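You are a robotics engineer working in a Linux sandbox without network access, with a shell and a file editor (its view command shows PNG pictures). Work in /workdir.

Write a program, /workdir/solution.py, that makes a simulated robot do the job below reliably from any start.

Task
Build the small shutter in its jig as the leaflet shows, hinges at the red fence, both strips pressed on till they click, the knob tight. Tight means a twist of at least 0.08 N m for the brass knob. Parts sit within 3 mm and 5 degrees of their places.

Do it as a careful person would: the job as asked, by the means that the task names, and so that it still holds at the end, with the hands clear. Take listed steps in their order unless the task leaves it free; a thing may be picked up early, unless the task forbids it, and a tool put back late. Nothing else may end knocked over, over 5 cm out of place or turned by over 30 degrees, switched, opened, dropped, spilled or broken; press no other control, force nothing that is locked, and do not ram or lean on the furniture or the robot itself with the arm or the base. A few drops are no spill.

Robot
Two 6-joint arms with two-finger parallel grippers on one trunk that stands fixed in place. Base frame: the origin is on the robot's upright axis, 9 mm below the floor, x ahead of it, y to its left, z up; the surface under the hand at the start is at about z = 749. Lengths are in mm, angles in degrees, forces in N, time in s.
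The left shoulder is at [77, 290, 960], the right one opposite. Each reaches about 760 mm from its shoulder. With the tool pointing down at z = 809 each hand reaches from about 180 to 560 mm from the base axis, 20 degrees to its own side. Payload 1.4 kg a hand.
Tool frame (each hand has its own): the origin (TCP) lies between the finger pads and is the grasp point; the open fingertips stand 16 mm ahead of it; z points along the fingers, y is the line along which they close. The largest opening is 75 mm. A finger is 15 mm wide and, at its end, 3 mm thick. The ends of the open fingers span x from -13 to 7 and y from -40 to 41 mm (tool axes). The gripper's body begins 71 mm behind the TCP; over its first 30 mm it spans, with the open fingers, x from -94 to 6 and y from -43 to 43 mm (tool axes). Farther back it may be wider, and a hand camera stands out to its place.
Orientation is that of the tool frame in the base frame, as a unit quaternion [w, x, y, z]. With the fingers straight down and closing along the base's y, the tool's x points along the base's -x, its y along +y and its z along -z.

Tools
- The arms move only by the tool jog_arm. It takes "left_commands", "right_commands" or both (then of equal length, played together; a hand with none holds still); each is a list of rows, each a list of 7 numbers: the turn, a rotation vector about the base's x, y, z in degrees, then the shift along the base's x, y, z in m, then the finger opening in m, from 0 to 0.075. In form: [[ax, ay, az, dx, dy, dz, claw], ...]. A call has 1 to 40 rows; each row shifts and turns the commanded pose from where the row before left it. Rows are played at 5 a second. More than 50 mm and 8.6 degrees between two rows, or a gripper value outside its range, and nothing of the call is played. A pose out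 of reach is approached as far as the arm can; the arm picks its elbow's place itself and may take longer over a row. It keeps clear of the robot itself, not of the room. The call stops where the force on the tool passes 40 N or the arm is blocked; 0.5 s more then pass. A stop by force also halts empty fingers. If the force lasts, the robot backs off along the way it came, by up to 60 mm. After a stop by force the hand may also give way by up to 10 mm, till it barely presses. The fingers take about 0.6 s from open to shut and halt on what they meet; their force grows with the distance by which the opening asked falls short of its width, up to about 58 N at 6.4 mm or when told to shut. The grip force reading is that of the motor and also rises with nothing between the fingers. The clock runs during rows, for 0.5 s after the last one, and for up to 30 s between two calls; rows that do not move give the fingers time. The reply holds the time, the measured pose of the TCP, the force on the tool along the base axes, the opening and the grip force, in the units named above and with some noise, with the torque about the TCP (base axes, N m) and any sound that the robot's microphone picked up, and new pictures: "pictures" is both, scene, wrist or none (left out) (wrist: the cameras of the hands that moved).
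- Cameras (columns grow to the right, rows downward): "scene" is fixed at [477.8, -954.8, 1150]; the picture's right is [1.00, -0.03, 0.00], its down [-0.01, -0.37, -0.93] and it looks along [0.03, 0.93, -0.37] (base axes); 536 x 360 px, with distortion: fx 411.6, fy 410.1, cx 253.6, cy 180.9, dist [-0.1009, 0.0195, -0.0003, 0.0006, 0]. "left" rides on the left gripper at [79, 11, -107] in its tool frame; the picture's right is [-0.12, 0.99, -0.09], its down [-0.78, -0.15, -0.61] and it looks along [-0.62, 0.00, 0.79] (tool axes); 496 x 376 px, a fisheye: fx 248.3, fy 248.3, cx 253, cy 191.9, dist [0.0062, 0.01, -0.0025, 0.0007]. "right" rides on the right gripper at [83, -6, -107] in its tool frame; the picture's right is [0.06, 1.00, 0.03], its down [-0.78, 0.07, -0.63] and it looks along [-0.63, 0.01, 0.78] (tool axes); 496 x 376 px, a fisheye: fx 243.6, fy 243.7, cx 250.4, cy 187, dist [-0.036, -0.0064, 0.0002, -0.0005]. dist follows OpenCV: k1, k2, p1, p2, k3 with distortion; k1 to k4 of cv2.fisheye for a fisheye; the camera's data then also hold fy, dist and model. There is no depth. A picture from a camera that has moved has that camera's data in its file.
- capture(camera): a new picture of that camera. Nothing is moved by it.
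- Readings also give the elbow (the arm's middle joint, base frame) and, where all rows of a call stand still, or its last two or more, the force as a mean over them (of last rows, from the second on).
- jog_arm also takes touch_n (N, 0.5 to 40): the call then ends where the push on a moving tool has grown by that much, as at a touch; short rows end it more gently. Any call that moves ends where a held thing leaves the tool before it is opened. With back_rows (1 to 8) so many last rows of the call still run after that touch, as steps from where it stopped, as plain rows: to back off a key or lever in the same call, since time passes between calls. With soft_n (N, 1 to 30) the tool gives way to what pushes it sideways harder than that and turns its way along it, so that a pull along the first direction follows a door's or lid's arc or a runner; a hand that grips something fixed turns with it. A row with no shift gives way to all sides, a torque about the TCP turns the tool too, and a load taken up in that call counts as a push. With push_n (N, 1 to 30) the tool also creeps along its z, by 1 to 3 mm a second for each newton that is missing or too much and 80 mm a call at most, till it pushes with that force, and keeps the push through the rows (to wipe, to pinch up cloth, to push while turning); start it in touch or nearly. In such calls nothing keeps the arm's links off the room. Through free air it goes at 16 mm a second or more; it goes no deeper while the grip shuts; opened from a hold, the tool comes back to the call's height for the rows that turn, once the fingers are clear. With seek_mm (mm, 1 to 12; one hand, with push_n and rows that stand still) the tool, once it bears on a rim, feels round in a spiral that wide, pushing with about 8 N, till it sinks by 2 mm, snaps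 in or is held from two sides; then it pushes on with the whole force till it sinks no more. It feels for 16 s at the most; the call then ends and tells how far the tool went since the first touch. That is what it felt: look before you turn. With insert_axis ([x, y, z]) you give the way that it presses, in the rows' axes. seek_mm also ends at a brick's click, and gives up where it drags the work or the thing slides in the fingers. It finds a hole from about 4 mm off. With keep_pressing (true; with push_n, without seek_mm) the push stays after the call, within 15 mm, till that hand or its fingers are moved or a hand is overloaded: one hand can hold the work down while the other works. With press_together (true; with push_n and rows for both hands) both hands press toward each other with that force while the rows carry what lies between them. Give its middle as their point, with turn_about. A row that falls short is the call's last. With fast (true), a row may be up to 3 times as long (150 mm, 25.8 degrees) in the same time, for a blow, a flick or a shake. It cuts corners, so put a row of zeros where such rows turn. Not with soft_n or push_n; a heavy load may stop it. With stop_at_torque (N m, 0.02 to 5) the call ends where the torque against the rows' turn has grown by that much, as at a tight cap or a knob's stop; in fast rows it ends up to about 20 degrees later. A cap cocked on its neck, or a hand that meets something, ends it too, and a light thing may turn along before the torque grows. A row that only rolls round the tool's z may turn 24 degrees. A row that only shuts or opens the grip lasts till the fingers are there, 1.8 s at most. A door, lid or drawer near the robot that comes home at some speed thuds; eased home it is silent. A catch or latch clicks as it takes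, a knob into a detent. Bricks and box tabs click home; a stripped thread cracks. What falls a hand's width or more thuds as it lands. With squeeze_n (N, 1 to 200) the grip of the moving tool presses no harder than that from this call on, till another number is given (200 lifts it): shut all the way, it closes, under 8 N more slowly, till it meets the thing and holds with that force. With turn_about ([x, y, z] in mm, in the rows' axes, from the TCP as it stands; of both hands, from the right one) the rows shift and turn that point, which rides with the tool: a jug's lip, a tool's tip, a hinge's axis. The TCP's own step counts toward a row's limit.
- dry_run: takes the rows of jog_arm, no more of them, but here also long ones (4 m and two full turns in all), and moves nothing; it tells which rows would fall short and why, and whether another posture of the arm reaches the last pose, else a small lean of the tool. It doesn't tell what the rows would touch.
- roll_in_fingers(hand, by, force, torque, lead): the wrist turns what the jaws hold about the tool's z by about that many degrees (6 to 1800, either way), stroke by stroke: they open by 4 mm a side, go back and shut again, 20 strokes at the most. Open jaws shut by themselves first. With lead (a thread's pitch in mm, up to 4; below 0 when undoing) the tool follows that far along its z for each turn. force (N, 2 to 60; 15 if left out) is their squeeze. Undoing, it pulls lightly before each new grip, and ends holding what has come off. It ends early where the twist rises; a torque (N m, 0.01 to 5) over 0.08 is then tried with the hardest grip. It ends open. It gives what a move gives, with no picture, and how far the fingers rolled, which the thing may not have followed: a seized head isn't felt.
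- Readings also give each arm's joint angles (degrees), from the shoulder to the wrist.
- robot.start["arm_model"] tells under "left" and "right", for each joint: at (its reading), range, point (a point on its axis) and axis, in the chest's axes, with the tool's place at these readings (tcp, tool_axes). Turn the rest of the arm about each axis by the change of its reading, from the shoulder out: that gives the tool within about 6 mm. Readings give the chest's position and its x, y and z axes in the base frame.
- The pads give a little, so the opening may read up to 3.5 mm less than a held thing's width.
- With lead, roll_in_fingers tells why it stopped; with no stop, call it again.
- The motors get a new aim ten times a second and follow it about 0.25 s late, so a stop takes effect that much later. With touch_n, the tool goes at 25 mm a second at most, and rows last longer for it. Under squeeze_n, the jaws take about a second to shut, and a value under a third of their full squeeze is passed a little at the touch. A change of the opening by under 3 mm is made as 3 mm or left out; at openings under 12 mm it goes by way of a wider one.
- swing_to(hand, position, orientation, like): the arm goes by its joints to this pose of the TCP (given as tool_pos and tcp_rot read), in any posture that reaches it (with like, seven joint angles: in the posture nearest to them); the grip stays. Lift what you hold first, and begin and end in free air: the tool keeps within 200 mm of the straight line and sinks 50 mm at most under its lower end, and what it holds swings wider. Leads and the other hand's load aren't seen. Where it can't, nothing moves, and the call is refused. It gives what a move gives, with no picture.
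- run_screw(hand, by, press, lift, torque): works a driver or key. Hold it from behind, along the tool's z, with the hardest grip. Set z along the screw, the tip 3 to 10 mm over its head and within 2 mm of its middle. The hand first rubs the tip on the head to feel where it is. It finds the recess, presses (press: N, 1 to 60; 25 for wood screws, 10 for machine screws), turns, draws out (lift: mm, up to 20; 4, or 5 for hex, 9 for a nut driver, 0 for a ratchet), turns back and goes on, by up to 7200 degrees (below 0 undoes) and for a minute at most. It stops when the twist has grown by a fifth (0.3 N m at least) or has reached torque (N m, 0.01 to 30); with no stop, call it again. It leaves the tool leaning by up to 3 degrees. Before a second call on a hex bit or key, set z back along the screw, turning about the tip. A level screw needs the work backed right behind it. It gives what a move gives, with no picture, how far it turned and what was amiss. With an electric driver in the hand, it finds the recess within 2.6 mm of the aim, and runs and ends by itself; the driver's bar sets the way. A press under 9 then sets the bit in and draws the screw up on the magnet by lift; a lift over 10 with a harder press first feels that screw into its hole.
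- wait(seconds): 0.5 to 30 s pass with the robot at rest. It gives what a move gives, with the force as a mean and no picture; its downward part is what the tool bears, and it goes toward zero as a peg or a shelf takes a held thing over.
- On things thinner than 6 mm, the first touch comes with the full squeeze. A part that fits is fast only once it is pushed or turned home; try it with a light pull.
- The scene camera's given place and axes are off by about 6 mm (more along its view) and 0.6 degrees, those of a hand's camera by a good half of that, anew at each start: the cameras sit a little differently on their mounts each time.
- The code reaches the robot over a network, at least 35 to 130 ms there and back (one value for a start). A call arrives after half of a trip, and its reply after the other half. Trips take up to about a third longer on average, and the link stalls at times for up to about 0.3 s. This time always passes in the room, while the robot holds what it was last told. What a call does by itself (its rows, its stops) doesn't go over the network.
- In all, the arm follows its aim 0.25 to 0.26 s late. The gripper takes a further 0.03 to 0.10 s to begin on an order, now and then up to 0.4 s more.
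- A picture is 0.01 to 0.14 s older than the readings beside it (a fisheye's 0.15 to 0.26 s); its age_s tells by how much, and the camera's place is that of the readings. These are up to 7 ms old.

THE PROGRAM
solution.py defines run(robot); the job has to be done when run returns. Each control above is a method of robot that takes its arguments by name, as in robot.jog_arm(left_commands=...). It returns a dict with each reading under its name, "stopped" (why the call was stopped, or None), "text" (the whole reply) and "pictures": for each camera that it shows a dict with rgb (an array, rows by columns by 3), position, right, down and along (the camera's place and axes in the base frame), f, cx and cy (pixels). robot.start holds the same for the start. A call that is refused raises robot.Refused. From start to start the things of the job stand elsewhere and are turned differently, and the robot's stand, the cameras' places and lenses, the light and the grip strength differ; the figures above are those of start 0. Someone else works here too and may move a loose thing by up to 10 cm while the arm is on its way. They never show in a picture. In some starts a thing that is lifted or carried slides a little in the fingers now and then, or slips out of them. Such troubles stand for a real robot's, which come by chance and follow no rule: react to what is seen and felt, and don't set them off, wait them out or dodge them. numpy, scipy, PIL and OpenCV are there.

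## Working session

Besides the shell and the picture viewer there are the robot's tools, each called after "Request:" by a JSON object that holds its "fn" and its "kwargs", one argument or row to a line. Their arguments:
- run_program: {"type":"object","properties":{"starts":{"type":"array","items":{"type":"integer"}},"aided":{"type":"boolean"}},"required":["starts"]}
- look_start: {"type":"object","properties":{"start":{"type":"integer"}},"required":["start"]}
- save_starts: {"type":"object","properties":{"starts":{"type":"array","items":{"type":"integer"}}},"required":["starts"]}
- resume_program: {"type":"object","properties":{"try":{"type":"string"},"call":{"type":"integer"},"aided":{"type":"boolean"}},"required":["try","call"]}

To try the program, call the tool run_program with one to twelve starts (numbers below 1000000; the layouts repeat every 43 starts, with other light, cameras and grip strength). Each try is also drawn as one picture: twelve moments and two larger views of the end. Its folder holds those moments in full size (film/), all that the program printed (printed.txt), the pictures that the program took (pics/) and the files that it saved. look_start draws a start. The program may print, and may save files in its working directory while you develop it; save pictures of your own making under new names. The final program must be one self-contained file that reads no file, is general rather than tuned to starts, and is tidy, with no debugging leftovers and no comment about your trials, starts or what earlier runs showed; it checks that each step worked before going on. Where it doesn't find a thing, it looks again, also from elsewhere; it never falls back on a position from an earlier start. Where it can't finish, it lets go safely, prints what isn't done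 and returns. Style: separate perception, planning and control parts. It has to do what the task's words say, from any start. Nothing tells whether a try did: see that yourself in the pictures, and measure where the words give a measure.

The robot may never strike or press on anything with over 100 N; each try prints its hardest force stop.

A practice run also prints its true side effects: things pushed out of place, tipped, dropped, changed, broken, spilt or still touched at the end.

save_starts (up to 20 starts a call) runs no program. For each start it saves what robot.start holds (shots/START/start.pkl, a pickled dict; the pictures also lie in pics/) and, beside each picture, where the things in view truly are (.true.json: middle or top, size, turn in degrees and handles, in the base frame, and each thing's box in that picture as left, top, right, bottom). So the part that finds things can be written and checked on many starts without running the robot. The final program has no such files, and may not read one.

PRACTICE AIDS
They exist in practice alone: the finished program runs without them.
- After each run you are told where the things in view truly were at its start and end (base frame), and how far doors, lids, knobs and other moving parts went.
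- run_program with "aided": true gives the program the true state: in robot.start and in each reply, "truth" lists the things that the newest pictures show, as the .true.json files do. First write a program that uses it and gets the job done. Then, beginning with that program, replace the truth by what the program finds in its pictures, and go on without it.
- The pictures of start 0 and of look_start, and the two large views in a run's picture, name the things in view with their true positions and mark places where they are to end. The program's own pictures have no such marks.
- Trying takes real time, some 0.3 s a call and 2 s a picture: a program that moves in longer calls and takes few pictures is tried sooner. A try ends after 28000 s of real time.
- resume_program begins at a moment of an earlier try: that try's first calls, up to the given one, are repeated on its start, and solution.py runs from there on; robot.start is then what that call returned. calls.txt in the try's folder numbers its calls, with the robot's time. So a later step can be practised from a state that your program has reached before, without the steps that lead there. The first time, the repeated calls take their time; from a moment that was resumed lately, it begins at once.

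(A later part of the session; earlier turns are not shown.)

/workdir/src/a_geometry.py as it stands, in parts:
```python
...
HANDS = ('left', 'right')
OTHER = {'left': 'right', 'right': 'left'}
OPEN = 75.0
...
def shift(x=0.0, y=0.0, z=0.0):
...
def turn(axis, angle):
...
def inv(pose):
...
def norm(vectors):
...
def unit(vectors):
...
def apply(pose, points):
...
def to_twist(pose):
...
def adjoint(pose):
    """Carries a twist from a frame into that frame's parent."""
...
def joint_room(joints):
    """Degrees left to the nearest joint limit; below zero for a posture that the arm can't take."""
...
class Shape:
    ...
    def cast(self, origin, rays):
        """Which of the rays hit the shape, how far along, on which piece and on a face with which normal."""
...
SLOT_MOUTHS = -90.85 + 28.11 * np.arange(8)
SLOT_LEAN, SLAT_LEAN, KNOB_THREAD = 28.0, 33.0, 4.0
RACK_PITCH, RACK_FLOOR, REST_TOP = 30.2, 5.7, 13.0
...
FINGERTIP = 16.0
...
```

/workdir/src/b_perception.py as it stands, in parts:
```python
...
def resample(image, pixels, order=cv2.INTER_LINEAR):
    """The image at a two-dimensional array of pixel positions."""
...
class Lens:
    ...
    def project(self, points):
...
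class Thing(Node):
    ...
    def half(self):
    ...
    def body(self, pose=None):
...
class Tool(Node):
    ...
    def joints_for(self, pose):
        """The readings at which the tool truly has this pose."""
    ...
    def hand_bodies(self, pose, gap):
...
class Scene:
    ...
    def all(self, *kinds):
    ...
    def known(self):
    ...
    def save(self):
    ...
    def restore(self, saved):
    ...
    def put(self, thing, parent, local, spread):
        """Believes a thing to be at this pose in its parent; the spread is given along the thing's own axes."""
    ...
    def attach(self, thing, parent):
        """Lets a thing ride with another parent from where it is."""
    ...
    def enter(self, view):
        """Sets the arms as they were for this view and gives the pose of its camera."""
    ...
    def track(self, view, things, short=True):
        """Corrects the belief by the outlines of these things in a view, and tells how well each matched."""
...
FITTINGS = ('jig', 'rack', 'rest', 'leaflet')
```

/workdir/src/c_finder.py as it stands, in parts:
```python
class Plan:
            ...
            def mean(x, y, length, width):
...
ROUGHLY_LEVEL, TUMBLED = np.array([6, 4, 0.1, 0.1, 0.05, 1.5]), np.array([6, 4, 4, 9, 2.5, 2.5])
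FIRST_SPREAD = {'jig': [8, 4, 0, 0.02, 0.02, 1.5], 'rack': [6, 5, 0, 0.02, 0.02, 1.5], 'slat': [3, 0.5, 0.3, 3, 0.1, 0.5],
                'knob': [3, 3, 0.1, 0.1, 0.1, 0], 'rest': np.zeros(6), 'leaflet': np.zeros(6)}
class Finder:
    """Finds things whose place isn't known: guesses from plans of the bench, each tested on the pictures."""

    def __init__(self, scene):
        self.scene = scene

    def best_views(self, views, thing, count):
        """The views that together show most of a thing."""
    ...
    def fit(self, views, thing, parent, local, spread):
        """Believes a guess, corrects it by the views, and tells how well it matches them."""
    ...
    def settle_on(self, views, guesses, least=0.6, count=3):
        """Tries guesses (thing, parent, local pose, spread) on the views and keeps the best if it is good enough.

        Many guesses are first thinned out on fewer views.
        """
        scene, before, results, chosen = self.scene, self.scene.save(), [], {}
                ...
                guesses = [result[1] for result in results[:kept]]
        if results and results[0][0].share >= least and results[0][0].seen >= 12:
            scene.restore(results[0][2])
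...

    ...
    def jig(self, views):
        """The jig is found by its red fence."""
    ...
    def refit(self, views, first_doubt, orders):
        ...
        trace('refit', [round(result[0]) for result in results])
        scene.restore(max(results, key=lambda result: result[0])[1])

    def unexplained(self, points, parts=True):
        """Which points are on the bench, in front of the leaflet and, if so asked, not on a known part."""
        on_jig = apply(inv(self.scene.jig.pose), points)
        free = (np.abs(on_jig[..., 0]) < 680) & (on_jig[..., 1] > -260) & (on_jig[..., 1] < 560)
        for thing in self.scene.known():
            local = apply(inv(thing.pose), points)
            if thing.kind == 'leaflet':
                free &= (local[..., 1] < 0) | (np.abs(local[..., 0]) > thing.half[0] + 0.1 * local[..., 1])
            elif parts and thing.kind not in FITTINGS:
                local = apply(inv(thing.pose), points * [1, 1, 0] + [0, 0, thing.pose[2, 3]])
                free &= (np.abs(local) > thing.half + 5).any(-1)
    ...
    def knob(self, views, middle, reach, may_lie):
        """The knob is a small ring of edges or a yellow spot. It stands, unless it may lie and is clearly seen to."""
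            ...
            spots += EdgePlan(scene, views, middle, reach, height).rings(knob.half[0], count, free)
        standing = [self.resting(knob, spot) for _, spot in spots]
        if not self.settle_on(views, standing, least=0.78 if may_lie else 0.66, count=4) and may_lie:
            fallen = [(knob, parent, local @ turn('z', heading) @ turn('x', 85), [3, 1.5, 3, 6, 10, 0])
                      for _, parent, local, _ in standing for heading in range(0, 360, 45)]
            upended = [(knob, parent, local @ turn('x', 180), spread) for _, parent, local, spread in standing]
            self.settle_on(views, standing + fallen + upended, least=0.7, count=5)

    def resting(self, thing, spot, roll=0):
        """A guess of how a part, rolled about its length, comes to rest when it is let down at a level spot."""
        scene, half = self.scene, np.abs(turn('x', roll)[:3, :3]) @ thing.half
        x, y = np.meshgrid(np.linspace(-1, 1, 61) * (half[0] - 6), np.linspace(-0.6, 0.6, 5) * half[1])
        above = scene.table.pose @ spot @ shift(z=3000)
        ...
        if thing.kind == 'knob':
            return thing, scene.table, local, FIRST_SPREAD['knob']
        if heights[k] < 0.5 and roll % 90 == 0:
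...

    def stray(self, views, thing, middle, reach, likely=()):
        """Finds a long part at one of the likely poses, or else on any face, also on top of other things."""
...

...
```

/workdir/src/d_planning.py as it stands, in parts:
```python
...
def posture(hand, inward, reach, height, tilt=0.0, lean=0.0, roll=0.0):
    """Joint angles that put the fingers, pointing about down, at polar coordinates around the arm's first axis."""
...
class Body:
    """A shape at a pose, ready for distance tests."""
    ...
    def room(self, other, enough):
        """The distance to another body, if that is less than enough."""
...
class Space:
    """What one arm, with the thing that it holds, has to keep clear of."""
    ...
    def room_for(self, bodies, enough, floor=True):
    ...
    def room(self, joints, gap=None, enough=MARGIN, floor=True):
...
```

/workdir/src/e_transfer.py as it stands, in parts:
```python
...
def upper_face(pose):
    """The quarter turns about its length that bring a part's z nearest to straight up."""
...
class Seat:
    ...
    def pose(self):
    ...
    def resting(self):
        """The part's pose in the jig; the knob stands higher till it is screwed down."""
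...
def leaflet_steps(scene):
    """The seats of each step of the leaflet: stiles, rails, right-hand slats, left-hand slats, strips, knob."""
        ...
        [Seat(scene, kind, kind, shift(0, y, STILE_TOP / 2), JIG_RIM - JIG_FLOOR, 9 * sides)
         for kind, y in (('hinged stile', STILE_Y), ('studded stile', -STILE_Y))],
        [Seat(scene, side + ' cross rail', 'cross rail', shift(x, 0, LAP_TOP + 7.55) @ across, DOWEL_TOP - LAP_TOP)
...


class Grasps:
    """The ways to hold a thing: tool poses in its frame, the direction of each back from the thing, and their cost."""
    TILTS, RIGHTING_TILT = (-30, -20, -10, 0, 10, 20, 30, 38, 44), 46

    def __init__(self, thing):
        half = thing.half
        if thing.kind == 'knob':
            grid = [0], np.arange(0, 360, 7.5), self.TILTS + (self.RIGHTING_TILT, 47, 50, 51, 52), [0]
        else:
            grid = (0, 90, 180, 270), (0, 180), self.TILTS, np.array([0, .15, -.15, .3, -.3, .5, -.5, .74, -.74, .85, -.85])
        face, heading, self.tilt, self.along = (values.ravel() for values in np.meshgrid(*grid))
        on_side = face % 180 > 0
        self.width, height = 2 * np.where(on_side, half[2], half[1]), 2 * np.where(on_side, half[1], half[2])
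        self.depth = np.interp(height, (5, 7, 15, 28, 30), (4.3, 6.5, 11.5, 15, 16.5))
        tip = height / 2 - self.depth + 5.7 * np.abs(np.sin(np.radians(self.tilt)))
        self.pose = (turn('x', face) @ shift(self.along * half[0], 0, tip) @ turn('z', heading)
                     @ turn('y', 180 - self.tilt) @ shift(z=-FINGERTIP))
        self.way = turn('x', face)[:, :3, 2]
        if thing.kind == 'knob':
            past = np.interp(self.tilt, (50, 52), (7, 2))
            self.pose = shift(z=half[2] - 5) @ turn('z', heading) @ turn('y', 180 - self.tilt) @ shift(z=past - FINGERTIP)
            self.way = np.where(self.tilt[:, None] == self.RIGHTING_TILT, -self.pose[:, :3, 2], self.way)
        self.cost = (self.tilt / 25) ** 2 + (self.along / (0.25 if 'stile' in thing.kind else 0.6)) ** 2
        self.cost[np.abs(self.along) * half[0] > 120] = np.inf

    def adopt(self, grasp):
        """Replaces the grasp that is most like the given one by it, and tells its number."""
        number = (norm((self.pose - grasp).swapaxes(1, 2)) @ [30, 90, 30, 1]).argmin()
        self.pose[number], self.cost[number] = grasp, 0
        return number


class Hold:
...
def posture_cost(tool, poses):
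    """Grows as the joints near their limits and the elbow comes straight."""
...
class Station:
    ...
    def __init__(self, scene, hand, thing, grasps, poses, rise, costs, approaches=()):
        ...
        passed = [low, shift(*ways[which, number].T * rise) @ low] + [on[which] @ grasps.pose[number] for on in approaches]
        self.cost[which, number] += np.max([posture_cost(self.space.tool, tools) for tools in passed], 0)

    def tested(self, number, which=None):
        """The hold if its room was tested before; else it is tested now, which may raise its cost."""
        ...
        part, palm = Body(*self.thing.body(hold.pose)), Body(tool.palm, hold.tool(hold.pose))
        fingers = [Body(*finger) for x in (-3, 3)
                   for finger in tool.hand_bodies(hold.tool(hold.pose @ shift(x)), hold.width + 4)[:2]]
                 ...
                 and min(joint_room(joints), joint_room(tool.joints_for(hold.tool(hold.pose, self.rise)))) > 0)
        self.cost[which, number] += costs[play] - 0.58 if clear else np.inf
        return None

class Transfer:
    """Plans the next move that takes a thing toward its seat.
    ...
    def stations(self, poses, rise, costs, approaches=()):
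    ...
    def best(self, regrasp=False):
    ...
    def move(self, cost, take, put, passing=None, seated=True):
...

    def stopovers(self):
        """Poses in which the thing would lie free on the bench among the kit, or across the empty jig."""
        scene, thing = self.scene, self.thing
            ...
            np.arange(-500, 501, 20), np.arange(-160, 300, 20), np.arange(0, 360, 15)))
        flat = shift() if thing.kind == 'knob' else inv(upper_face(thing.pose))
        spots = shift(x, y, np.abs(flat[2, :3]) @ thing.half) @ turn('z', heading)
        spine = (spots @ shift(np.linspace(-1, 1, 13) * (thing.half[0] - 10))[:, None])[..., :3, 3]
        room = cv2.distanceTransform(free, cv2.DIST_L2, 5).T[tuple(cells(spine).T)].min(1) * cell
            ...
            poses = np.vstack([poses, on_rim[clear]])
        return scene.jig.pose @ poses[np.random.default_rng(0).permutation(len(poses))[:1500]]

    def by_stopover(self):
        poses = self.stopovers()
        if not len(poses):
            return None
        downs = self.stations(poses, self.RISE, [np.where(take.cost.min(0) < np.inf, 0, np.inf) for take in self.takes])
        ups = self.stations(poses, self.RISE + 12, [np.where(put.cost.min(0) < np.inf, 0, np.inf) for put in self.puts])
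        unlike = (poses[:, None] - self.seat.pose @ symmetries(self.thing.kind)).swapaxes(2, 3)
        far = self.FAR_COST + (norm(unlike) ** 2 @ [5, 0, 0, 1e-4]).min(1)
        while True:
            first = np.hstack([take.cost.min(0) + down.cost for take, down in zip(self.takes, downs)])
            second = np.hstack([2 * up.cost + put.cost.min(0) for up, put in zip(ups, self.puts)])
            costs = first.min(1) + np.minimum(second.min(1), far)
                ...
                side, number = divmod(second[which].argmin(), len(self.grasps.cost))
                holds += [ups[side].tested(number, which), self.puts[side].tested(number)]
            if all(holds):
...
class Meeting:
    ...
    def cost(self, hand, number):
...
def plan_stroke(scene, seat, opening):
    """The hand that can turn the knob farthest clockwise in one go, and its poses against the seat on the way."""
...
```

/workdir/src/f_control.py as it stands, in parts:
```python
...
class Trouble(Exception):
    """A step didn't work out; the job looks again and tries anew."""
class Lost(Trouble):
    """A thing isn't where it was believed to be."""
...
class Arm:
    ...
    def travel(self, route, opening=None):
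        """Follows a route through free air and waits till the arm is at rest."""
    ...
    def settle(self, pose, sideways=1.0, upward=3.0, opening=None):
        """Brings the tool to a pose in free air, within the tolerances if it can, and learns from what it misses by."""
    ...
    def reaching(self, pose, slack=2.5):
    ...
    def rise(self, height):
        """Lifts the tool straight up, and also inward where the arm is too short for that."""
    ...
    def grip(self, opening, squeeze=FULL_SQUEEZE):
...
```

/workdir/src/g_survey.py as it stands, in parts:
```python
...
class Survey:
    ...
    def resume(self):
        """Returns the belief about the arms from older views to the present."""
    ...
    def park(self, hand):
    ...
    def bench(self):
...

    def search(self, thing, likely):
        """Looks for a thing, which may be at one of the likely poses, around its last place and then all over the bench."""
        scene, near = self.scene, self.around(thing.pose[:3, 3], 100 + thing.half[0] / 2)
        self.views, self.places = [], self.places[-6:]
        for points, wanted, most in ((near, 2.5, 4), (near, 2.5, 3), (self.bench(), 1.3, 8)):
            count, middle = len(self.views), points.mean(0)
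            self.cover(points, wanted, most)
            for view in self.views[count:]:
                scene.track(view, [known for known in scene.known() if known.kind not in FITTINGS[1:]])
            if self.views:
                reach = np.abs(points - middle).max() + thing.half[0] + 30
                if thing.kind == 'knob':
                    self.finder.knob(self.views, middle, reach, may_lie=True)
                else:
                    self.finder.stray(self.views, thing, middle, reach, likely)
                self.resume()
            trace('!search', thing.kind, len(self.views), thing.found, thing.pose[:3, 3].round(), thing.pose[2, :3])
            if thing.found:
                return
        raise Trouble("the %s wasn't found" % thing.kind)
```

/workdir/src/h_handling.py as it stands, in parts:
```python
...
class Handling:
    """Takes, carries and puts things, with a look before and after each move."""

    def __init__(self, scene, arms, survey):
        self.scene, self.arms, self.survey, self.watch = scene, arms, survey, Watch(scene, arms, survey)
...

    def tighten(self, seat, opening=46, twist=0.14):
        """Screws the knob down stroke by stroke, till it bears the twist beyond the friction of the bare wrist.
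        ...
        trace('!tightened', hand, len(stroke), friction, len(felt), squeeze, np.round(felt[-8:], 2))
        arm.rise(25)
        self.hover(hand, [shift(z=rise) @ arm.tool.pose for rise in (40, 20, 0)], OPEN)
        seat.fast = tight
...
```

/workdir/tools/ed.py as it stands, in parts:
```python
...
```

View /workdir/runs/036_start1/film.png

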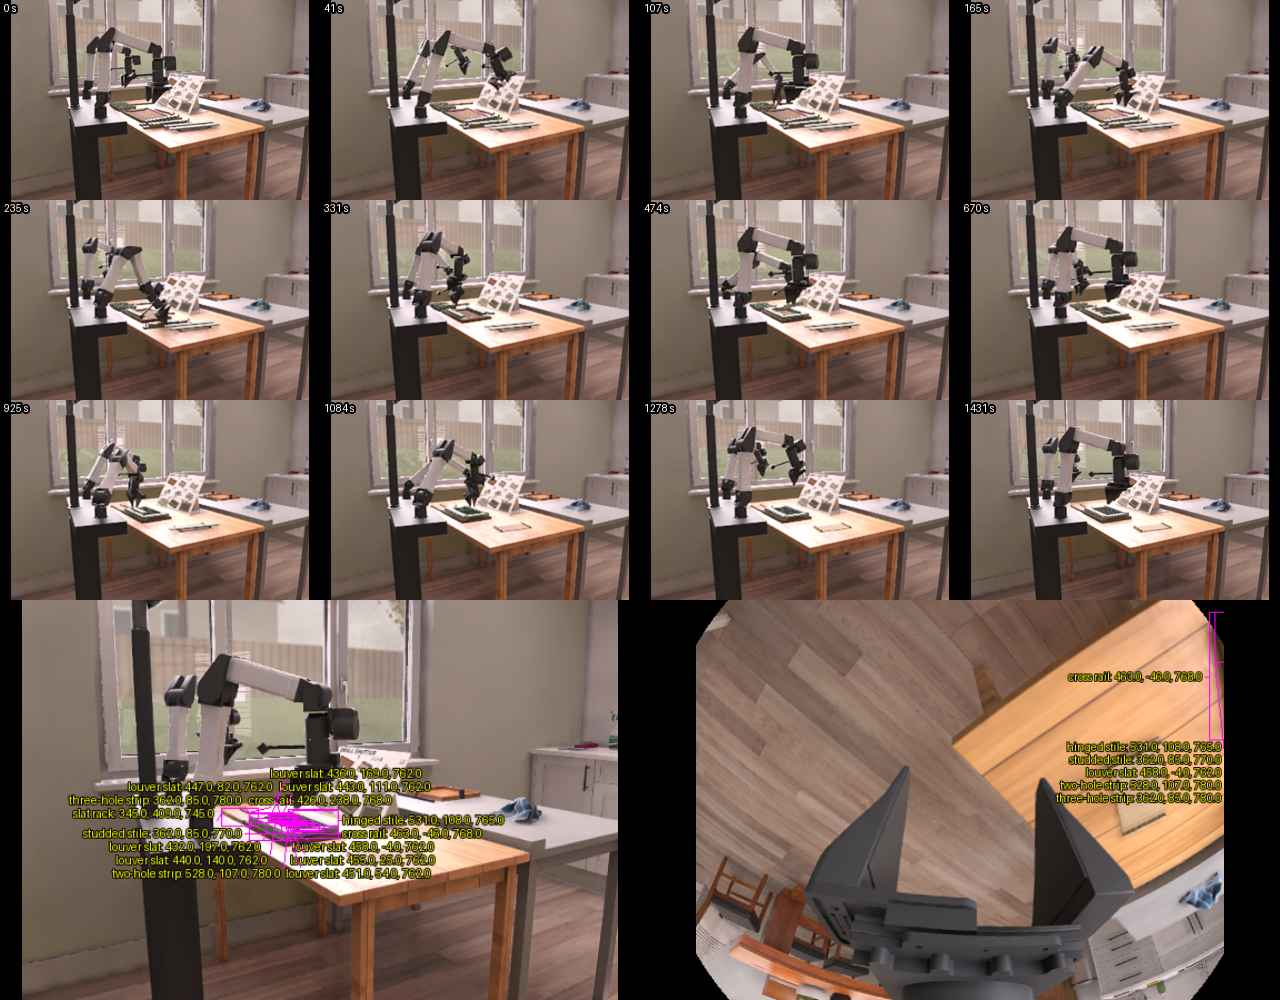

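```bash
cd /workdir && python3 - <<'E'
exec(open('/workdir/tools/dev.py').read())
R=Run('036_start1'); last=None
for k,c in enumerate(R.calls[495:]):
    for t in c[2].get('truth',[]):
        if 'knob' in t['name']:
            s={a:b for a,b in t.items() if a not in('name','box','boxes')}
            if str(s)[:60]!=last: print(k+496,str(s)[:200]); last=str(s)[:60]
E
rm -f view/o.png; python3 tools/crop.py 036_start1:422:346:749:40:506:520 036_start1:422:346:749:40:537:604
```

```text
496 {'centre': [465.0, 400.0, 750.0], 'size': [28.0, 28.0, 27.0], 'yaw': -66.0, 'tilt': 0, 'foot_top_z': [736.0, 763.0]}
504 {'centre': [464.0, 399.0, 779.0], 'size': [28.0, 28.0, 27.0], 'yaw': -67.0, 'tilt': 0, 'foot_top_z': [766.0, 793.0]}
505 {'centre': [417.0, 352.0, 749.0], 'size': [28.0, 28.0, 27.0], 'yaw': 21.0, 'tilt': 71, 'foot_top_z': [726.0, 772.0]}
```

View /workdir/view/o.png

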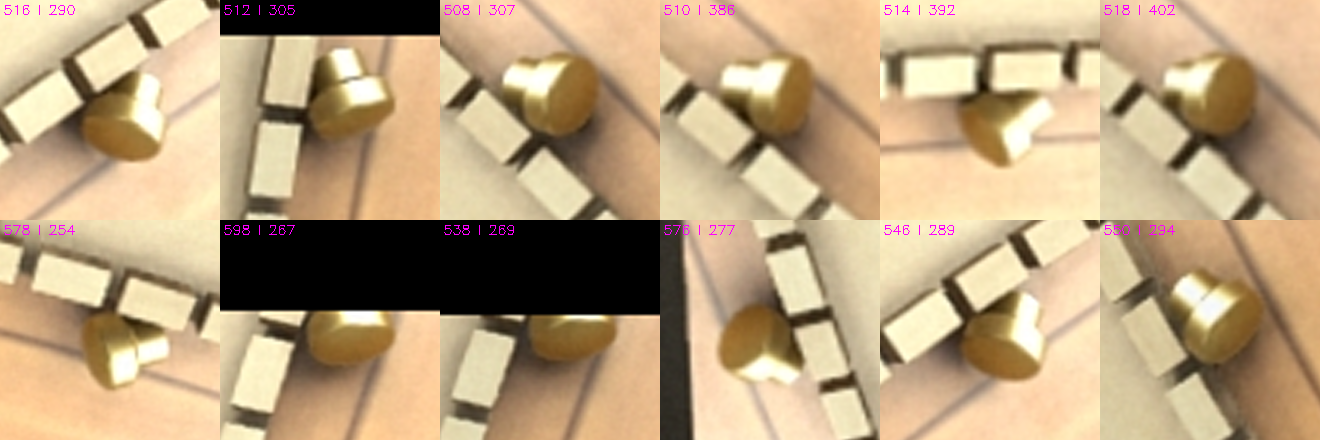

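```bash
cd /workdir && sed -n '/^def knob_shape/,/^def jig_shape/p' src/a_geometry.py | head -14 && python3 - <<'E'
import sys; sys.path.insert(0,'tools')
from ed import *
span('h',"    def tighten(self, seat,","        arm.rise(25)\n",'''    def stroke(self, arm, poses, friction, warily):
        """Turns the knob through the poses, in small steps once it is stiff. Gives the twist that it then bears, or 0."""
        stiff = []
        while len(poses) and len(stiff) < 5:
            count = 1 if stiff or warily else 5
            twist, poses = arm.twist(poses[:count]) - friction, poses[count:]
            if arm.reply['stopped']:
                break
            stiff = stiff + [twist] if twist > self.TIGHT / 2 else []
        trace('stroke', np.round(stiff, 2))
        return np.mean(stiff[-4:]) if len(stiff) > 2 else 0

    def tighten(self, seat, opening=46):
        """Screws the knob down stroke by stroke, till it bears enough twist beyond the friction of the bare wrist.

        The fingers squeeze so lightly that they slip before the thread is harmed, and harder only if they slip too soon.
        """
        hand, stroke = plan_stroke(self.scene, seat, opening)
        if len(stroke) < 8:
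            raise Trouble("the knob can't be reached to turn it")
        arm, squeeze, warily = self.arms[hand], 20, False
        self.survey.park(OTHER[hand])
        self.hover(hand, [seat.pose @ shift(z=rise) @ stroke[0] for rise in (60, 40, 25)], OPEN)
        self.watch.views([hand], seat.thing)
        poses = seat.pose @ stroke
        arm.settle(shift(z=20) @ poses[0], 3, opening=opening)
        arm.settle(poses[0], 2, 2)
        friction = np.mean([arm.twist(leg) for leg in np.array_split(poses[1:], 7)])
        for _ in range(500 // len(poses)):
            arm.travel([arm.reaching(pose) for pose in poses[norm((poses - arm.tool.pose)[:, :3, 0]).argmin()::-1]])
            arm.settle(poses[0], 1.5, 2)
            if abs(arm.grip(0, squeeze) - 2 * seat.thing.half[0]) > 10:
                raise Lost(seat.thing)
            twist = self.stroke(arm, poses[1:], friction, warily)
            tight, warily, squeeze = twist > self.TIGHT, arm.reply['stopped'], min(squeeze + 12 * (twist > 0), 56)
            arm.grip(opening)
            if tight:
                break
        trace('!tightened', hand, len(stroke), _, friction, squeeze, twist)
''')
sub('h','''    """Takes, carries and puts things, with a look before and after each move."""
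''','''    """Takes, carries and puts things, with a look before and after each move."""
    TIGHT = 0.15
''')
span('c',"            fallen = [(knob,","            upended =",'''            fallen = [self.resting(knob, spot @ turn('z', heading) @ shift(y=back), 71)
                      for _, spot in spots for heading in range(0, 360, 30) for back in (0, 9)]
''')
sub('c',"upended = [(knob, parent, local @ turn('x', 180), spread) for _, parent, local, spread in standing]","upended = [self.resting(knob, spot, 180) for _, spot in spots]")
sub('c',"scene, half = self.scene, np.abs(turn('x', roll)[:3, :3]) @ thing.half\n","scene, half = self.scene, thing.half if thing.kind == 'knob' else np.abs(turn('x', roll)[:3, :3]) @ thing.half\n")
sub('c',"return thing, scene.table, local, FIRST_SPREAD['knob']","return thing, scene.table, local, [3, 1.5, 3, 3, 10, 0] if roll % 180 else FIRST_SPREAD['knob']")
sub('e',"self.TILTS + (self.RIGHTING_TILT, 47, 50, 51, 52), [0]","self.TILTS + self.RIGHTING_TILTS + (47, 50, 51, 52), [0]")
sub('e',"TILTS, RIGHTING_TILT = (-30, -20, -10, 0, 10, 20, 30, 38, 44), 46","TILTS, RIGHTING_TILTS = (-30, -20, -10, 0, 10, 20, 30, 38, 44), (-46, -36, -26, 26, 36, 46, 49)")
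sub('e',"np.where(self.tilt[:, None] == self.RIGHTING_TILT, -self.pose","np.where(np.isin(self.tilt, self.RIGHTING_TILTS)[:, None], -self.pose")
E
cat > tools/se.py <<'E'
"""se.py run a b kind : replays a search on the views of calls a..b"""
exec(open('/workdir/tools/dev.py').read())
def trace(*a): print(*['%.2f'%x if isinstance(x,float) else x for x in a])
def search(name,a,b):
    R=Run(name); sc=R.scene(a); V=R.views(a,b); t=[t for t in sc.things if not t.found][0]; f=Finder(sc); t0=time.process_time()
    for v in V: sc.track(v,[k for k in sc.known() if k.kind not in FITTINGS[1:]])
    m=t.pose[:3,3]; r=130+1.5*t.half[0]
    if t.kind=='knob': f.knob(V,m,r,True)
    else: f.stray(V,t,m,r,[t.pose])
    T={tuple(x['centre']):x for c in R.calls[a:b] for x in c[2].get('truth',[]) if x['name'].endswith(t.kind)}
    K=[k.pose[:3,3] for k in sc.known() if k is not t]; x=max(T.values(),key=lambda x:norm(np.array(K)-x['centre']).min(),default={})
    print('=>',t.kind,t.found,t.pose[:3,3].round(),t.pose[2,:3],'%.0fs'%(time.process_time()-t0),'true',x.get('centre'),x.get('yaw'),x.get('tilt'))
    return R,sc,V,t
if __name__=='__main__':
    R,sc,V,t=search(sys.argv[1],int(sys.argv[2]),int(sys.argv[3]))
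    if t.found:
        seat=[s for st in leaflet_steps(sc) for s in st if s.kind==t.kind][-1]; m=Transfer(sc,t,seat).best(); print(m and (m.cost,m.take.hand,m.seated,m.take.opening,m.take.tool(t.pose)[:3,2]))
E
python3 tools/se.py 036_start1 506 514 | cut -c1-170
```

```text
def knob_shape(neck=8.6, head=13.3, under=13.6, rim=22.0, top=26.0):
    shape = Shape((head, head, 13))
    ring = turn('z', np.arange(20) * 18.0)[:, :3, 0]
    for profile in ((neck, 0), (neck, under)), ((head, under), (head, rim + 0.7), (10, top - 1.3), (4, top)):
        shape.hull(np.vstack([ring * r + [0, 0, z] for r, z in profile]), BRASS, creased=False)
    for radius, low, high in ((neck, 0, under), (head, under, rim)):
        shape.rounded((0, 0, low), (0, 0, high), radius)
        circle = ring * (radius + 0.1) + [0, 0, low]
        shape.samples += [shape.line(*ends) for ends in zip(circle, np.roll(circle, 1, 0))]
    for spoke in turn('z', np.arange(20) * 18.0):
        shape.rounded(*apply(spoke, [[head - 2.6, -0.5, rim], [head - 2.6, 0.5, rim]]), 2.6)
    return shape.finish()


guess 10 knob [325. 308.  30.] 28/46 knob [407. 350.  30.] 25/42 knob [323. 339.  30.] 26/46 knob [427. 341.  13.] 23/42
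guess 6 knob [325. 308.  30.] 51/88 knob [408. 350.  30.] 46/85 knob [427. 341.  13.] 46/84 knob [408. 350.  30.] 46/86
guess 260 knob [321. 341.  31.] 22/27 knob [321. 338.  30.] 23/30 knob [414. 353.  30.] 20/25 knob [409. 350.  30.] 19/24
guess 40 knob [429. 340.  13.] 34/50 knob [320. 341.  31.] 38/59 knob [428. 344.  13.] 30/44 knob [320. 341.  31.] 37/58
guess 6 knob [428. 344.  13.] 55/85 knob [408. 351.  29.] 58/94 knob [429. 340.  13.] 55/96 knob [320. 341.  30.] 54/93
=> knob False [448. 233. 846.] [ 0. -0.  1.] 15s true [417.0, 352.0, 749.0] 21.0 71
```

```bash
cd /workdir && rm -f view/o.png; cat > /tmp/k.py <<'E'
exec(open('/workdir/tools/dev.py').read())
R=Run('036_start1'); sc=R.scene(506); V=R.views(506,520); t=sc.all('knob')[0]; f=Finder(sc)
for v in V: sc.track(v,[k for k in sc.known() if k.kind not in FITTINGS[1:]])
print('rack',sc.all('rack')[0].pose[:3,3],yaw(sc.all('rack')[0].pose),'stile',sc.all('hinged stile')[0].pose[:3,3], sc.all('rack')[0].half)
sc.put(t,sc.table,shift(420,348,13),np.zeros(6)); B=f.best_views(V,t,4); sv=sc.save(); res=[]
for x in (416,422,428):
 for y in (342,348,354):
  for h in range(0,360,30):
    sc.restore(sv); m=f.fit(B,t,sc.table,shift(x,y,13)@turn('z',h)@turn('x',71),[3,1.5,3,3,10,0]); res.append((m.share,m.total,h,t.pose[:3,3],t.pose[:3,2],sc.save()))
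res.sort(key=lambda r:-r[0])
for r in res[:5]: print(*r[:5])
sc.restore(res[0][5]); ims=[]
for v in B:
    px=sc.lenses[v.hand].project(apply(inv(sc.enter(v)),t.pose[:3,3])); im=overlay(sc,v,[t,sc.all('rack')[0]],k=5); x,y=(px*5).astype(int); im=np.pad(im,((150,150),(150,150),(0,0))); ims.append(im[y:y+300,x:x+300])
mont(ims,'/workdir/view/o.png',4,1)
E
python3 /tmp/k.py
```

```text
rack [355.41 407.14 736.68] 8.447851749895472 stile [535.39 106.27 762.2 ] [ 49.86 121.3    0.  ]
0.8609409366958504 97.0 30 [425.77 352.51 749.08] [ 0.53 -0.78  0.33]
0.7742771334632536 95.0 60 [425.88 352.35 749.43] [ 0.67 -0.65  0.36]
0.7245021157863891 80.0 300 [427.83 346.15 749.57] [-0.77 -0.55  0.31]
0.7039611066270542 83.0 270 [426.88 352.35 749.22] [-0.94 -0.02  0.33]
0.6727434507443694 79.0 300 [426.84 351.13 749.91] [-0.9  -0.28  0.34]
```

View /workdir/view/o.png

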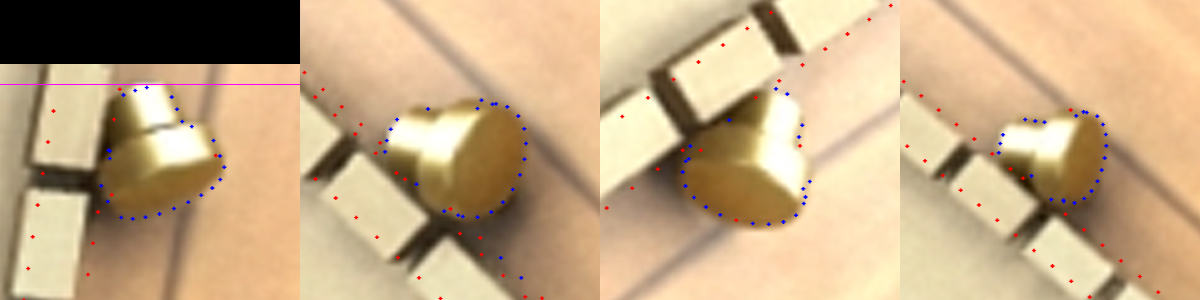

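```bash
cd /workdir && sed -n '/^def stand_shape/,/^def leaflet_shape/p' src/a_geometry.py | head -8; grep -n "'rack'\|'rest'" src/a_geometry.py; python3 - <<'E'
import sys; sys.path.insert(0,'tools')
from ed import *
span('c',"        standing = [self.resting(knob, spot)","    def stray(",'''        guesses = [self.knob_guess(views, knob, spot, 0) for _, spot in spots]
        if not self.settle_on(views, guesses, least=0.78 if may_lie else 0.66, count=4) and may_lie:
            guesses += [self.knob_guess(views, knob, spot, tilt) for _, spot in spots for tilt in (KNOB_FALLEN, 180)]
            self.settle_on(views, guesses, least=0.72, count=5)

    def knob_guess(self, views, knob, spot, tilt):
        """Breeds the pose near a spot at which the views together show the knob's outline best."""
        scene = self.scene
        scene.put(knob, scene.table, spot, np.zeros(6))
        views, knob.found = self.best_views(views, knob, 4), False
        draws = scene.random.uniform((-16, -16, -6, 0, -15), (16, 16, 3, 360, 15), (5000 if tilt % 180 else 1000, 5))
        for scatter in (1.5, 0.8, 0.4, 0):
            places = spot[:2, 3] + draws[:, :2]
            ground = self.ground(places)
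            sunk, tipped = draws[:, 2] * (ground > 1), draws[:, 4] * (ground > 1)
            poses = shift(*places.T, ground + knob.half[2] + sunk) @ turn('z', draws[:, 3]) @ turn('x', tilt + tipped)
            best = np.argsort(-sum(self.contrast(view, knob, scene.table.pose @ poses) for view in views))[:20]
            draws = scene.random.normal(draws[best].repeat(30, 0), scatter * np.array([1, 1, 1, 7, 5]))
        spread = [1, 1, 1, 3, 4, 0] if tilt % 180 or ground[best[0]] > 1 else [1.2, 1.2, 0.1, 0.1, 0.1, 0]
        return knob, scene.table, poses[best[0]], spread

    def contrast(self, view, thing, poses):
        """How clearly a view steps all around the outline of a small turned part, for each of many poses at one spot."""
        local = inv(self.scene.enter(view)) @ poses
        middle, axis = local[:, None, :3, 3], local[:, None, :3, 2]
        outward = unit(np.cross(middle[0], turn('z', np.arange(0, 360, 15))[:, :3, 0]))
        along, angles = (axis * outward).sum(-1, keepdims=True), np.arcsin(np.linspace(-1, 1, 41))
        profile = thing.shape.points[:, ::2] * self.scene.scale
        farthest = profile[(profile @ [np.cos(angles), np.sin(angles)]).argmax(0)][np.int32(20.5 + 20 * along[..., 0])]
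        rim = middle + farthest[..., :1] * unit(outward - along * axis + 1e-9) + farthest[..., 1:] * axis
        inner, outer = (self.scene.lenses[view.hand].project(rim + side * outward * norm(middle[0]) / 220) for side in (-1, 1))
        lighter = resample(view.tones, outer)[..., 0] - resample(view.tones, inner)[..., 0]
        bluer = resample(view.blueness, outer) - resample(view.blueness, inner)
        steps = np.tanh(np.abs(lighter) / 0.2) + np.tanh(bluer / 0.1)
        return np.where(resample(view.clear, inner, cv2.INTER_NEAREST), steps, 0.4).mean(1)

    def ground(self, places):
        """How high the known things rise above the bench at these places."""
        above = np.r_[places.mean(0), 3000]
        return 3000 * (1 - self.scene.cast(apply(self.scene.table.pose, above), np.pad(places, ((0, 0), (0, 1))) - above)[0])

    def resting(self, thing, spot, roll):
        """A guess of how a long part, rolled about its length, comes to rest when it is let down at a level spot."""
        half = np.abs(turn('x', roll)[:3, :3]) @ thing.half
        x, y = np.meshgrid(np.linspace(-1, 1, 61) * (half[0] - 6), np.linspace(-0.6, 0.6, 5) * half[1])
        ground = self.ground(apply(spot, np.c_[x.ravel(), y.ravel(), 0 * x.ravel()])[:, :2]).reshape(x.shape).max(0)
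        slopes = np.linspace(-0.4, 0.4, 161)
        heights = (ground - slopes[:, None] * x[0]).max(1)
        k = (heights + 3 * np.abs(slopes)).argmin()
        local = spot @ shift(z=heights[k]) @ turn('y', -np.degrees(np.arctan(slopes[k]))) @ shift(z=half[2]) @ turn('x', roll)
        level = heights[k] < 0.5 and roll % 90 == 0
        return thing, self.scene.table, local, np.abs(adjoint(turn('x', roll))) @ ROUGHLY_LEVEL if level else TUMBLED

''')
sub('a',"SLOT_LEAN, SLAT_LEAN, KNOB_THREAD = 28.0, 33.0, 4.0","SLOT_LEAN, SLAT_LEAN, KNOB_THREAD, KNOB_FALLEN = 28.0, 33.0, 4.0, 71.0")
E
python3 tools/se.py 036_start1 506 514 | cut -c1-170;  python3 tools/se.py 036_start1 537 544 | tail -3| cut -c1-170; cat > /tmp/k.py <<'E'
exec(open('/workdir/tools/dev.py').read())
for s in (0,1,2,3,4,5,8,11,12,14,17,27):
    R=Run('036_start%d'%s); last=max(int(l.split('|')[0]) for l in open(R.dir+'/trace.txt') if '!survey' in l); sc=R.after(last); V=R.views(0,last); f=Finder(sc); out=[]
    for t in sc.all('slat'): sc.attach(t,sc.table)
    for t in sc.all('rack','rest'):
        was=t.local; m=f.fit(f.best_views(V,t,5),t,sc.table,t.local,[4,2,0,.02,.02,1] if t.kind=='rack' else [5,5,0,.02,.02,6]); out+=[t.kind,'%d/%d'%(m.seen,m.total),to_twist(inv(was)@t.local)[[0,1,5]]]
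    print(s,*out)
E
python3 /tmp/k.py
```

```text
def stand_shape(half, floor, bars, top):
    """A plate with two bars across the parts that it carries."""
    shape = Shape((*half, 0))
    shape.box((-half[0], half[0]), (-half[1], half[1]), (0, floor), WOOD)
    for side in (-1, 1):
        shape.box(np.multiply(bars, side), (-half[1], half[1]), (floor, top), WOOD)
    return shape.finish()

365:    'rack': stand_shape((48.5, 118), RACK_FLOOR, (35, 48.5), 16.5),
366:    'rest': stand_shape((114, 57), 4, (105, 114), REST_TOP),
guess 10 knob [320. 339.  26.] 30/48 knob [320. 338.  23.] 28/44 knob [317. 368.  27.] 28/45 knob [325. 306.  26.] 29/48
guess 6 knob [324. 306.  26.] 56/95 knob [320. 339.  26.] 43/78 knob [316. 369.  25.] 35/68 knob [320. 337.  29.] 40/79
guess 30 knob [426. 352.  13.] 42/52 knob [318. 337.  25.] 38/55 knob [317. 371.  23.] 44/74 knob [407. 349.  22.] 29/45
guess 6 knob [426. 352.  13.] 80/101 knob [407. 349.  21.] 57/91 knob [318. 337.  25.] 58/98 knob [320. 339.  26.] 43/78
=> knob True [426. 352. 750.] [-0.02  0.94  0.33] 4s true [417.0, 352.0, 749.0] 21.0 71
None
guess 30 knob [428. 350.  13.] 51/69 knob [428. 351.  13.] 44/64 knob [314. 369.  26.] 49/77 knob [320. 306.  24.] 38/57
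guess 6 knob [428. 350.  13.] 77/110 knob [428. 350.  13.] 73/108 knob [427. 351.  13.] 61/104 knob [425. 346.  13.] 48/82
=> knob False [408. 355. 737.] [0. 0. 1.] 4s true [417.0, 352.0, 749.0] 21.0 71
0 rack 407/543 [ 0.55 -0.35 -0.  ] rest 139/345 [-4.07  3.84 -0.07]
1 rack 392/584 [-1.7   5.47 -0.08] rest 134/486 [ 0.82 -8.65 -0.1 ]
2 rack 353/449 [0.52 1.16 0.01] rest 87/189 [12.1   3.38 -5.8 ]
3 rack 439/609 [ 0.03  4.68 -0.  ] rest 88/453 [-0.41 -5.6   0.09]
4 rack 431/532 [0.09 0.47 0.05] rest 119/491 [-8.35  8.39 -1.3 ]
5 rack 394/528 [0.68 1.17 0.02] rest 180/391 [17.04  6.31  1.58]
8 rack 459/585 [ 0.26  2.83 -0.06] rest 203/481 [-11.34  -2.59   4.51]
11 rack 436/563 [-1.78  2.14 -0.  ] rest 150/494 [ 7.81 -0.97 -2.06]
12 rack 427/635 [-1.61  3.12  0.01] rest 174/491 [-3.03 -6.27 -1.13]
14 rack 474/587 [ 0.47  3.64 -0.11] rest 117/333 [-1.05  4.1  -0.06]
17 rack 450/617 [-1.66  0.75  0.07] rest 231/480 [ 9.75 -4.93  6.04]
27 rack 391/499 [-1.91  1.14 -0.05] rest 94/393 [12.27 -6.38 -0.24]
```

```bash
cd /workdir && python3 - <<'E'
import sys; sys.path.insert(0,'tools')
from ed import *
sub('c','''        scene.restore(max(results, key=lambda result: result[0])[1])

    def rest(self):''','''        scene.restore(max(results, key=lambda result: result[0])[1])
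        if rack.found:
            for slat in slats:
                scene.attach(slat, scene.table)
            self.refit_rack(views)

    def refit_rack(self, views):
        scene, rack, before = self.scene, self.scene.all('rack')[0], self.scene.save()
        if self.fit(self.best_views(views, rack, 5), rack, scene.table, rack.local, [3, 4, 0, 0.02, 0.02, 1]).share < 0.5:
            scene.restore(before)

    def rest(self):''')
sub('c',"""    def __init__(self, scene):
        self.scene = scene
""","""    def __init__(self, scene):
        self.scene, self.lead = scene, None
""")
sub('c',"""        Many guesses are first thinned out on fewer views.
""","""        Many guesses are first thinned out on fewer views. The place of the best is noted as a lead for a closer look.
""")
sub('c',"""        if results and results[0][0].share >= least""","""        self.lead = results[0][1][2][:3, 3] if results else None
        if results and results[0][0].share >= least""")
span('g',"    def search(self, thing, likely):",None,'''    def search(self, thing, likely):
        """Looks for a thing, which may be at one of the likely poses, around its last place and then all over the bench.

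        Each wide look is followed by a close one at what was most like the thing, unless that was a long part for sure.
        """
        scene, finder = self.scene, self.finder
        self.views, self.places = [], self.places[-6:]

        def look(points, wanted, most):
            count, middle, thing.found = len(self.views), points.mean(0), False
            self.cover(points, wanted, most)
            if not self.views:
                raise Trouble('no place to look from')
            for view in self.views[count:]:
                scene.track(view, [known for known in scene.known() if known.kind not in FITTINGS[1:]])
            finder.refit_rack(self.views)
            reach = np.abs(points - middle).max() + thing.half[0] + 30
            if thing.kind == 'knob':
                finder.knob(self.views, middle, reach, may_lie=True)
            else:
                finder.stray(self.views, thing, middle, reach, likely)
            self.resume()
            trace('!search', thing.kind, len(self.views), thing.found, thing.pose[:3, 3].round(), thing.pose[2, :3])

        near = self.around(thing.pose[:3, 3], 110 + thing.half[0] / 2)
        for wide in ((near, 2.5, 4), (near, 2.5, 3), (self.bench(), 1.3, 8)):
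            look(*wide)
            if finder.lead is not None and (thing.kind == 'knob' or not thing.found):
                look(self.around(finder.lead, 10 + thing.half[0] / 2), 5, 3)
            if thing.found:
                return
        raise Trouble("the %s wasn't found" % thing.kind)
''')
E
sed -i "s/    m=t.pose\[:3,3\]; r=130/    f.refit_rack(V); m=t.pose[:3,3]; r=140/" tools/se.py
cat > /tmp/k.py <<'E'
exec(open('/workdir/tools/se.py').read().split("if __name__")[0])
R,sc,V,t=search('036_start1',506,520); seat=leaflet_steps(sc)[-1][0]
T=Transfer(sc,t,seat); g=T.grasps; print(t.pose[:3,2], sc.all('rack')[0].pose[:3,3])
st=T.takes[0]; n=np.nonzero(np.isfinite(st.cost[0]))[0]; print(len(n),np.unique(g.tilt[n],return_counts=True))
for k in n: st.tested(k)
n=np.nonzero(np.isfinite(st.cost[0]))[0]; print(len(n),np.unique(g.tilt[n],return_counts=True))
pickle.dump(sc,open('/tmp/sc.pkl','wb'))
E
python3 /tmp/k.py | tail -4
```

```text
=> knob True [426. 352. 750.] [-0.02  0.95  0.32] 5s true [417.0, 352.0, 749.0] 21.0 71
[ 0.5  -0.8   0.32] [353.83 408.32 736.69]
24 (array([36, 46, 49]), array([6, 9, 9]))
0 (array([], dtype=int64), array([], dtype=int64))
```

```bash
cd /workdir && python3 - <<'E'
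import sys; sys.path.insert(0,'tools')
from ed import *
span('e',"class Grasps:","    def adopt(",'''class Grasps:
    """The ways to hold a thing: tool poses in its frame, the direction of each back from the thing, and their cost."""
    TILTS = (-30, -20, -10, 0, 10, 20, 30, 38, 44)

    def __init__(self, thing):
        (self.of_knob if thing.kind == 'knob' else self.of_bar)(thing.half)
        self.cost = (self.tilt.clip(-55, 55) / 25) ** 2 + (self.along / (0.25 if 'stile' in thing.kind else 0.6)) ** 2
        self.cost[np.abs(self.along) * thing.half[0] > 120] = np.inf

    def of_bar(self, half):
        face, heading, self.tilt, self.along = (values.ravel() for values in np.meshgrid(
            (0, 90, 180, 270), (0, 180), self.TILTS, (0, .15, -.15, .3, -.3, .5, -.5, .74, -.74, .85, -.85)))
        on_side = face % 180 > 0
        self.width, height = 2 * np.where(on_side, half[2], half[1]), 2 * np.where(on_side, half[1], half[2])
        self.depth = np.interp(height, (5, 7, 15, 28, 30), (4.3, 6.5, 11.5, 15, 16.5))
        tip = height / 2 - self.depth + 5.7 * np.abs(np.sin(np.radians(self.tilt)))
        self.pose = (turn('x', face) @ shift(self.along * half[0], 0, tip) @ turn('z', heading)
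                     @ turn('y', 180 - self.tilt) @ shift(z=-FINGERTIP))
        self.way = turn('x', face)[:, :3, 2]

    def of_knob(self, half):
        """The knob is held across its head. One that has fallen over is also taken from its side, or by its ends."""
        for_fallen = np.outer((-1, 1), (26, 36, 46, 49, 62, 76, 90, 92, 106)).ravel()
        heading, self.tilt, self.along, self.width, self.depth = (values.ravel() for values in np.meshgrid(
            np.arange(0, 360, 7.5), (*self.TILTS, 47, 50, 51, 52, *for_fallen), 0, 2 * half[0], 14.5))
        fallen, by_ends = np.isin(self.tilt, for_fallen), np.abs(self.tilt) == 90
        past = np.where(fallen, 4, np.interp(self.tilt, (50, 52), (7, 2)))
        self.pose = (shift(z=(half[2] - 5 - fallen) * ~by_ends) @ turn('z', heading) @ turn('y', 180 - self.tilt)
                     @ turn('z', 90 * by_ends) @ shift(z=past - FINGERTIP))
        self.way = np.where(fallen[:, None], -self.pose[:, :3, 2], [0, 0, 1])

''')
sub('e','''    def stopovers(self):
        """Poses in which the thing would lie free on the bench among the kit, or across the empty jig."""''','''    def stopovers(self, flat):
        """Poses in which the thing, turned by flat, would lie free on the bench among the kit, or across the empty jig."""''')
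sub('e',"""        flat = shift() if thing.kind == 'knob' else inv(upper_face(thing.pose))
        spots = shift(x, y, np.abs(flat[2, :3]) @ thing.half) @ turn('z', heading)
""","""        spots = shift(x, y, -apply(thing.body(flat)[1], thing.shape.points)[:, 2].min()) @ turn('z', heading)
""")
span('e',"    def by_stopover(self):","        if not len(poses):",'''    def by_stopover(self):
        """A fallen knob that can't be stood up from where it lies is first laid where it can."""
        if self.thing.kind != 'knob':
            return self.by_way_of(self.stopovers(inv(upper_face(self.thing.pose))), self.puts)
        standing = self.stopovers(shift())
        return self.by_way_of(standing, self.puts) or self.by_way_of(
            self.stopovers(turn('x', KNOB_FALLEN)), self.stations(standing[:100], self.RISE, [self.grasps.cost] * 2))

    def by_way_of(self, poses, puts):
''')
sub('e',"np.where(put.cost.min(0) < np.inf, 0, np.inf) for put in self.puts])","np.where(put.cost.min(0) < np.inf, 0, np.inf) for put in puts])")
sub('e',"for up, put in zip(ups, self.puts)])","for up, put in zip(ups, puts)])")
sub('e',"holds += [ups[side].tested(number, which), self.puts[side].tested(number)]","holds += [ups[side].tested(number, which), puts[side].tested(number)]")
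E
cat > tools/kn.py <<'E'
"""planner coverage for a fallen knob"""
exec(open('/workdir/tools/dev.py').read())
sc=pickle.load(open('/tmp/sc.pkl','rb')); t=sc.all('knob')[0]; seat=leaflet_steps(sc)[-1][0]; f=Finder(sc); rg=np.random.default_rng(int(sys.argv[1]))
for h in HANDS: sc.tools[h].joints=posture(h,-40,270,970)
for k in range(9):
    if k:
        t.found=False; p=apply(sc.jig.pose,[*rg.uniform((-330,-130),(330,170)),0])[:2]; sc.put(t,sc.table,shift(*p,f.ground(p[None])[0]+13)@turn('z',rg.uniform(0,360))@turn('x',71),np.zeros(6))
        if Space(sc,'left',[t],alone=True).room_for([Body(*t.body())],5,False)<-1.5: continue
    out=[t.pose[:3,3].round(),t.pose[:2,2]]; t0=time.process_time()
    for _ in range(4):
        m=Transfer(sc,t,seat).best()
        if not m: out.append('NONE'); break
        out.append('%s %.0f rel%.0f'%(m.take.hand[0],m.cost,np.degrees(np.arccos(-m.take.grasp[2,2]))))
        if m.seated: break
        sc.put(t,sc.table,inv(sc.table.pose)@m.put.pose,np.zeros(6))
    print(*out,'%.0fs'%(time.process_time()-t0),flush=True)
E
python3 tools/kn.py 0 > /tmp/a & python3 tools/kn.py 1 | tail -n +2; wait; cat /tmp/a
```

```text
Still running in the background as job /tmp/bash_jobs.1000/d470ef86d562 (pid 9122).
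```

```bash
cat /tmp/a; kill -- -$(cat /tmp/bash_jobs.1000/d470ef86d562/pid); sleep 1; cat /tmp/bash_jobs.1000/d470ef86d562/stdout
```

```text
[426. 352. 750.] [ 0.5 -0.8] l 70 rel90 r 55 rel90 l 54 rel62 l 54 rel62 337s
```

```bash
cd /workdir && python3 - <<'E'
import sys; sys.path.insert(0,'tools')
from ed import *
sub('e',"""        self.cost[which, number] += np.max([posture_cost(self.space.tool, tools) for tools in passed], 0)
""","""        palm = (low[:, 2, :3] @ np.vstack(self.space.tool.palm.corners).T).min(1, initial=0)
        tips = FINGERTIP * low[:, 2, 2] - 5.7 * np.abs(low[:, 2, 0]) - (grasps.width[number] / 2 + 4) * np.abs(low[:, 2, 1])
        self.cost[which, number] += np.where(low[:, 2, 3] + np.minimum(palm - 8, tips + 1) > self.space.floor,
                                             np.max([posture_cost(self.space.tool, tools) for tools in passed], 0), np.inf)
""")
span('e',"        fingers = [Body(*finger) for x in (-3, 3)","        self.cost[which, number] += costs[play]","""        fingers = [Body(*finger) for x in (-3, 3) if self.thing.kind != 'knob'
                   for finger in tool.hand_bodies(hold.tool(hold.pose @ shift(x)), hold.width + 4)[:2]]
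        clear = (palm.room(part, 6) >= 6 and all(finger.room(part, 1) > 0 for finger in fingers)
                 and min(joint_room(joints), joint_room(tool.joints_for(hold.tool(hold.pose, self.rise)))) > 0)
""")
sub('e',"return scene.jig.pose @ poses[np.random.default_rng(0).permutation(len(poses))[:1500]]",
"return scene.jig.pose @ np.random.default_rng(0).permutation(poses)[:600 if thing.kind == 'knob' else 1500]")
E
timeout 200 python3 tools/kn.py 0 > /tmp/a & timeout 200 python3 tools/kn.py 1 >/tmp/b; wait; cat /tmp/a; tail -n +2 /tmp/b
```

```text
[426. 352. 750.] [ 0.5 -0.8] l 12 rel76 l 6 rel26 l 1 rel0 8s
[526. 427. 750.] [-0.49 -0.81] l 6 rel26 l 1 rel0 6s
[550.  37. 798.] [-0.26  0.91] l 6 rel26 l 1 rel0 6s
[ 602. -175.  750.] [ 0.02 -0.95] r 7 rel26 r 1 rel0 2s
[ 363. -153.  750.] [-0.94  0.12] l 9 rel46 l 1 rel0 3s
[554. 324. 750.] [-0.24  0.91] l 7 rel26 l 1 rel0 4s
[433. 226. 790.] [ 0.17 -0.93] r 7 rel26 r 1 rel0 2s
[492. 351. 750.] [-0.76  0.57] l 6 rel26 l 1 rel0 1s
[607. 107. 750.] [ 0.74 -0.58] l 12 rel106 r 7 rel26 r 1 rel0 4s
[ 454. -203.  750.] [0.44 0.84] l 8 rel36 l 1 rel0 2s
[ 472. -120.  750.] [-0.29  0.9 ] l 7 rel36 l 1 rel0 2s
[509. 417. 750.] [-0.22  0.92] l 8 rel36 l 1 rel0 6s
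[360. 115. 798.] [0.54 0.78] l 7 rel36 l 1 rel0 5s
[450. 241. 790.] [-0.11 -0.94] l 8 rel36 l 1 rel0 6s
```

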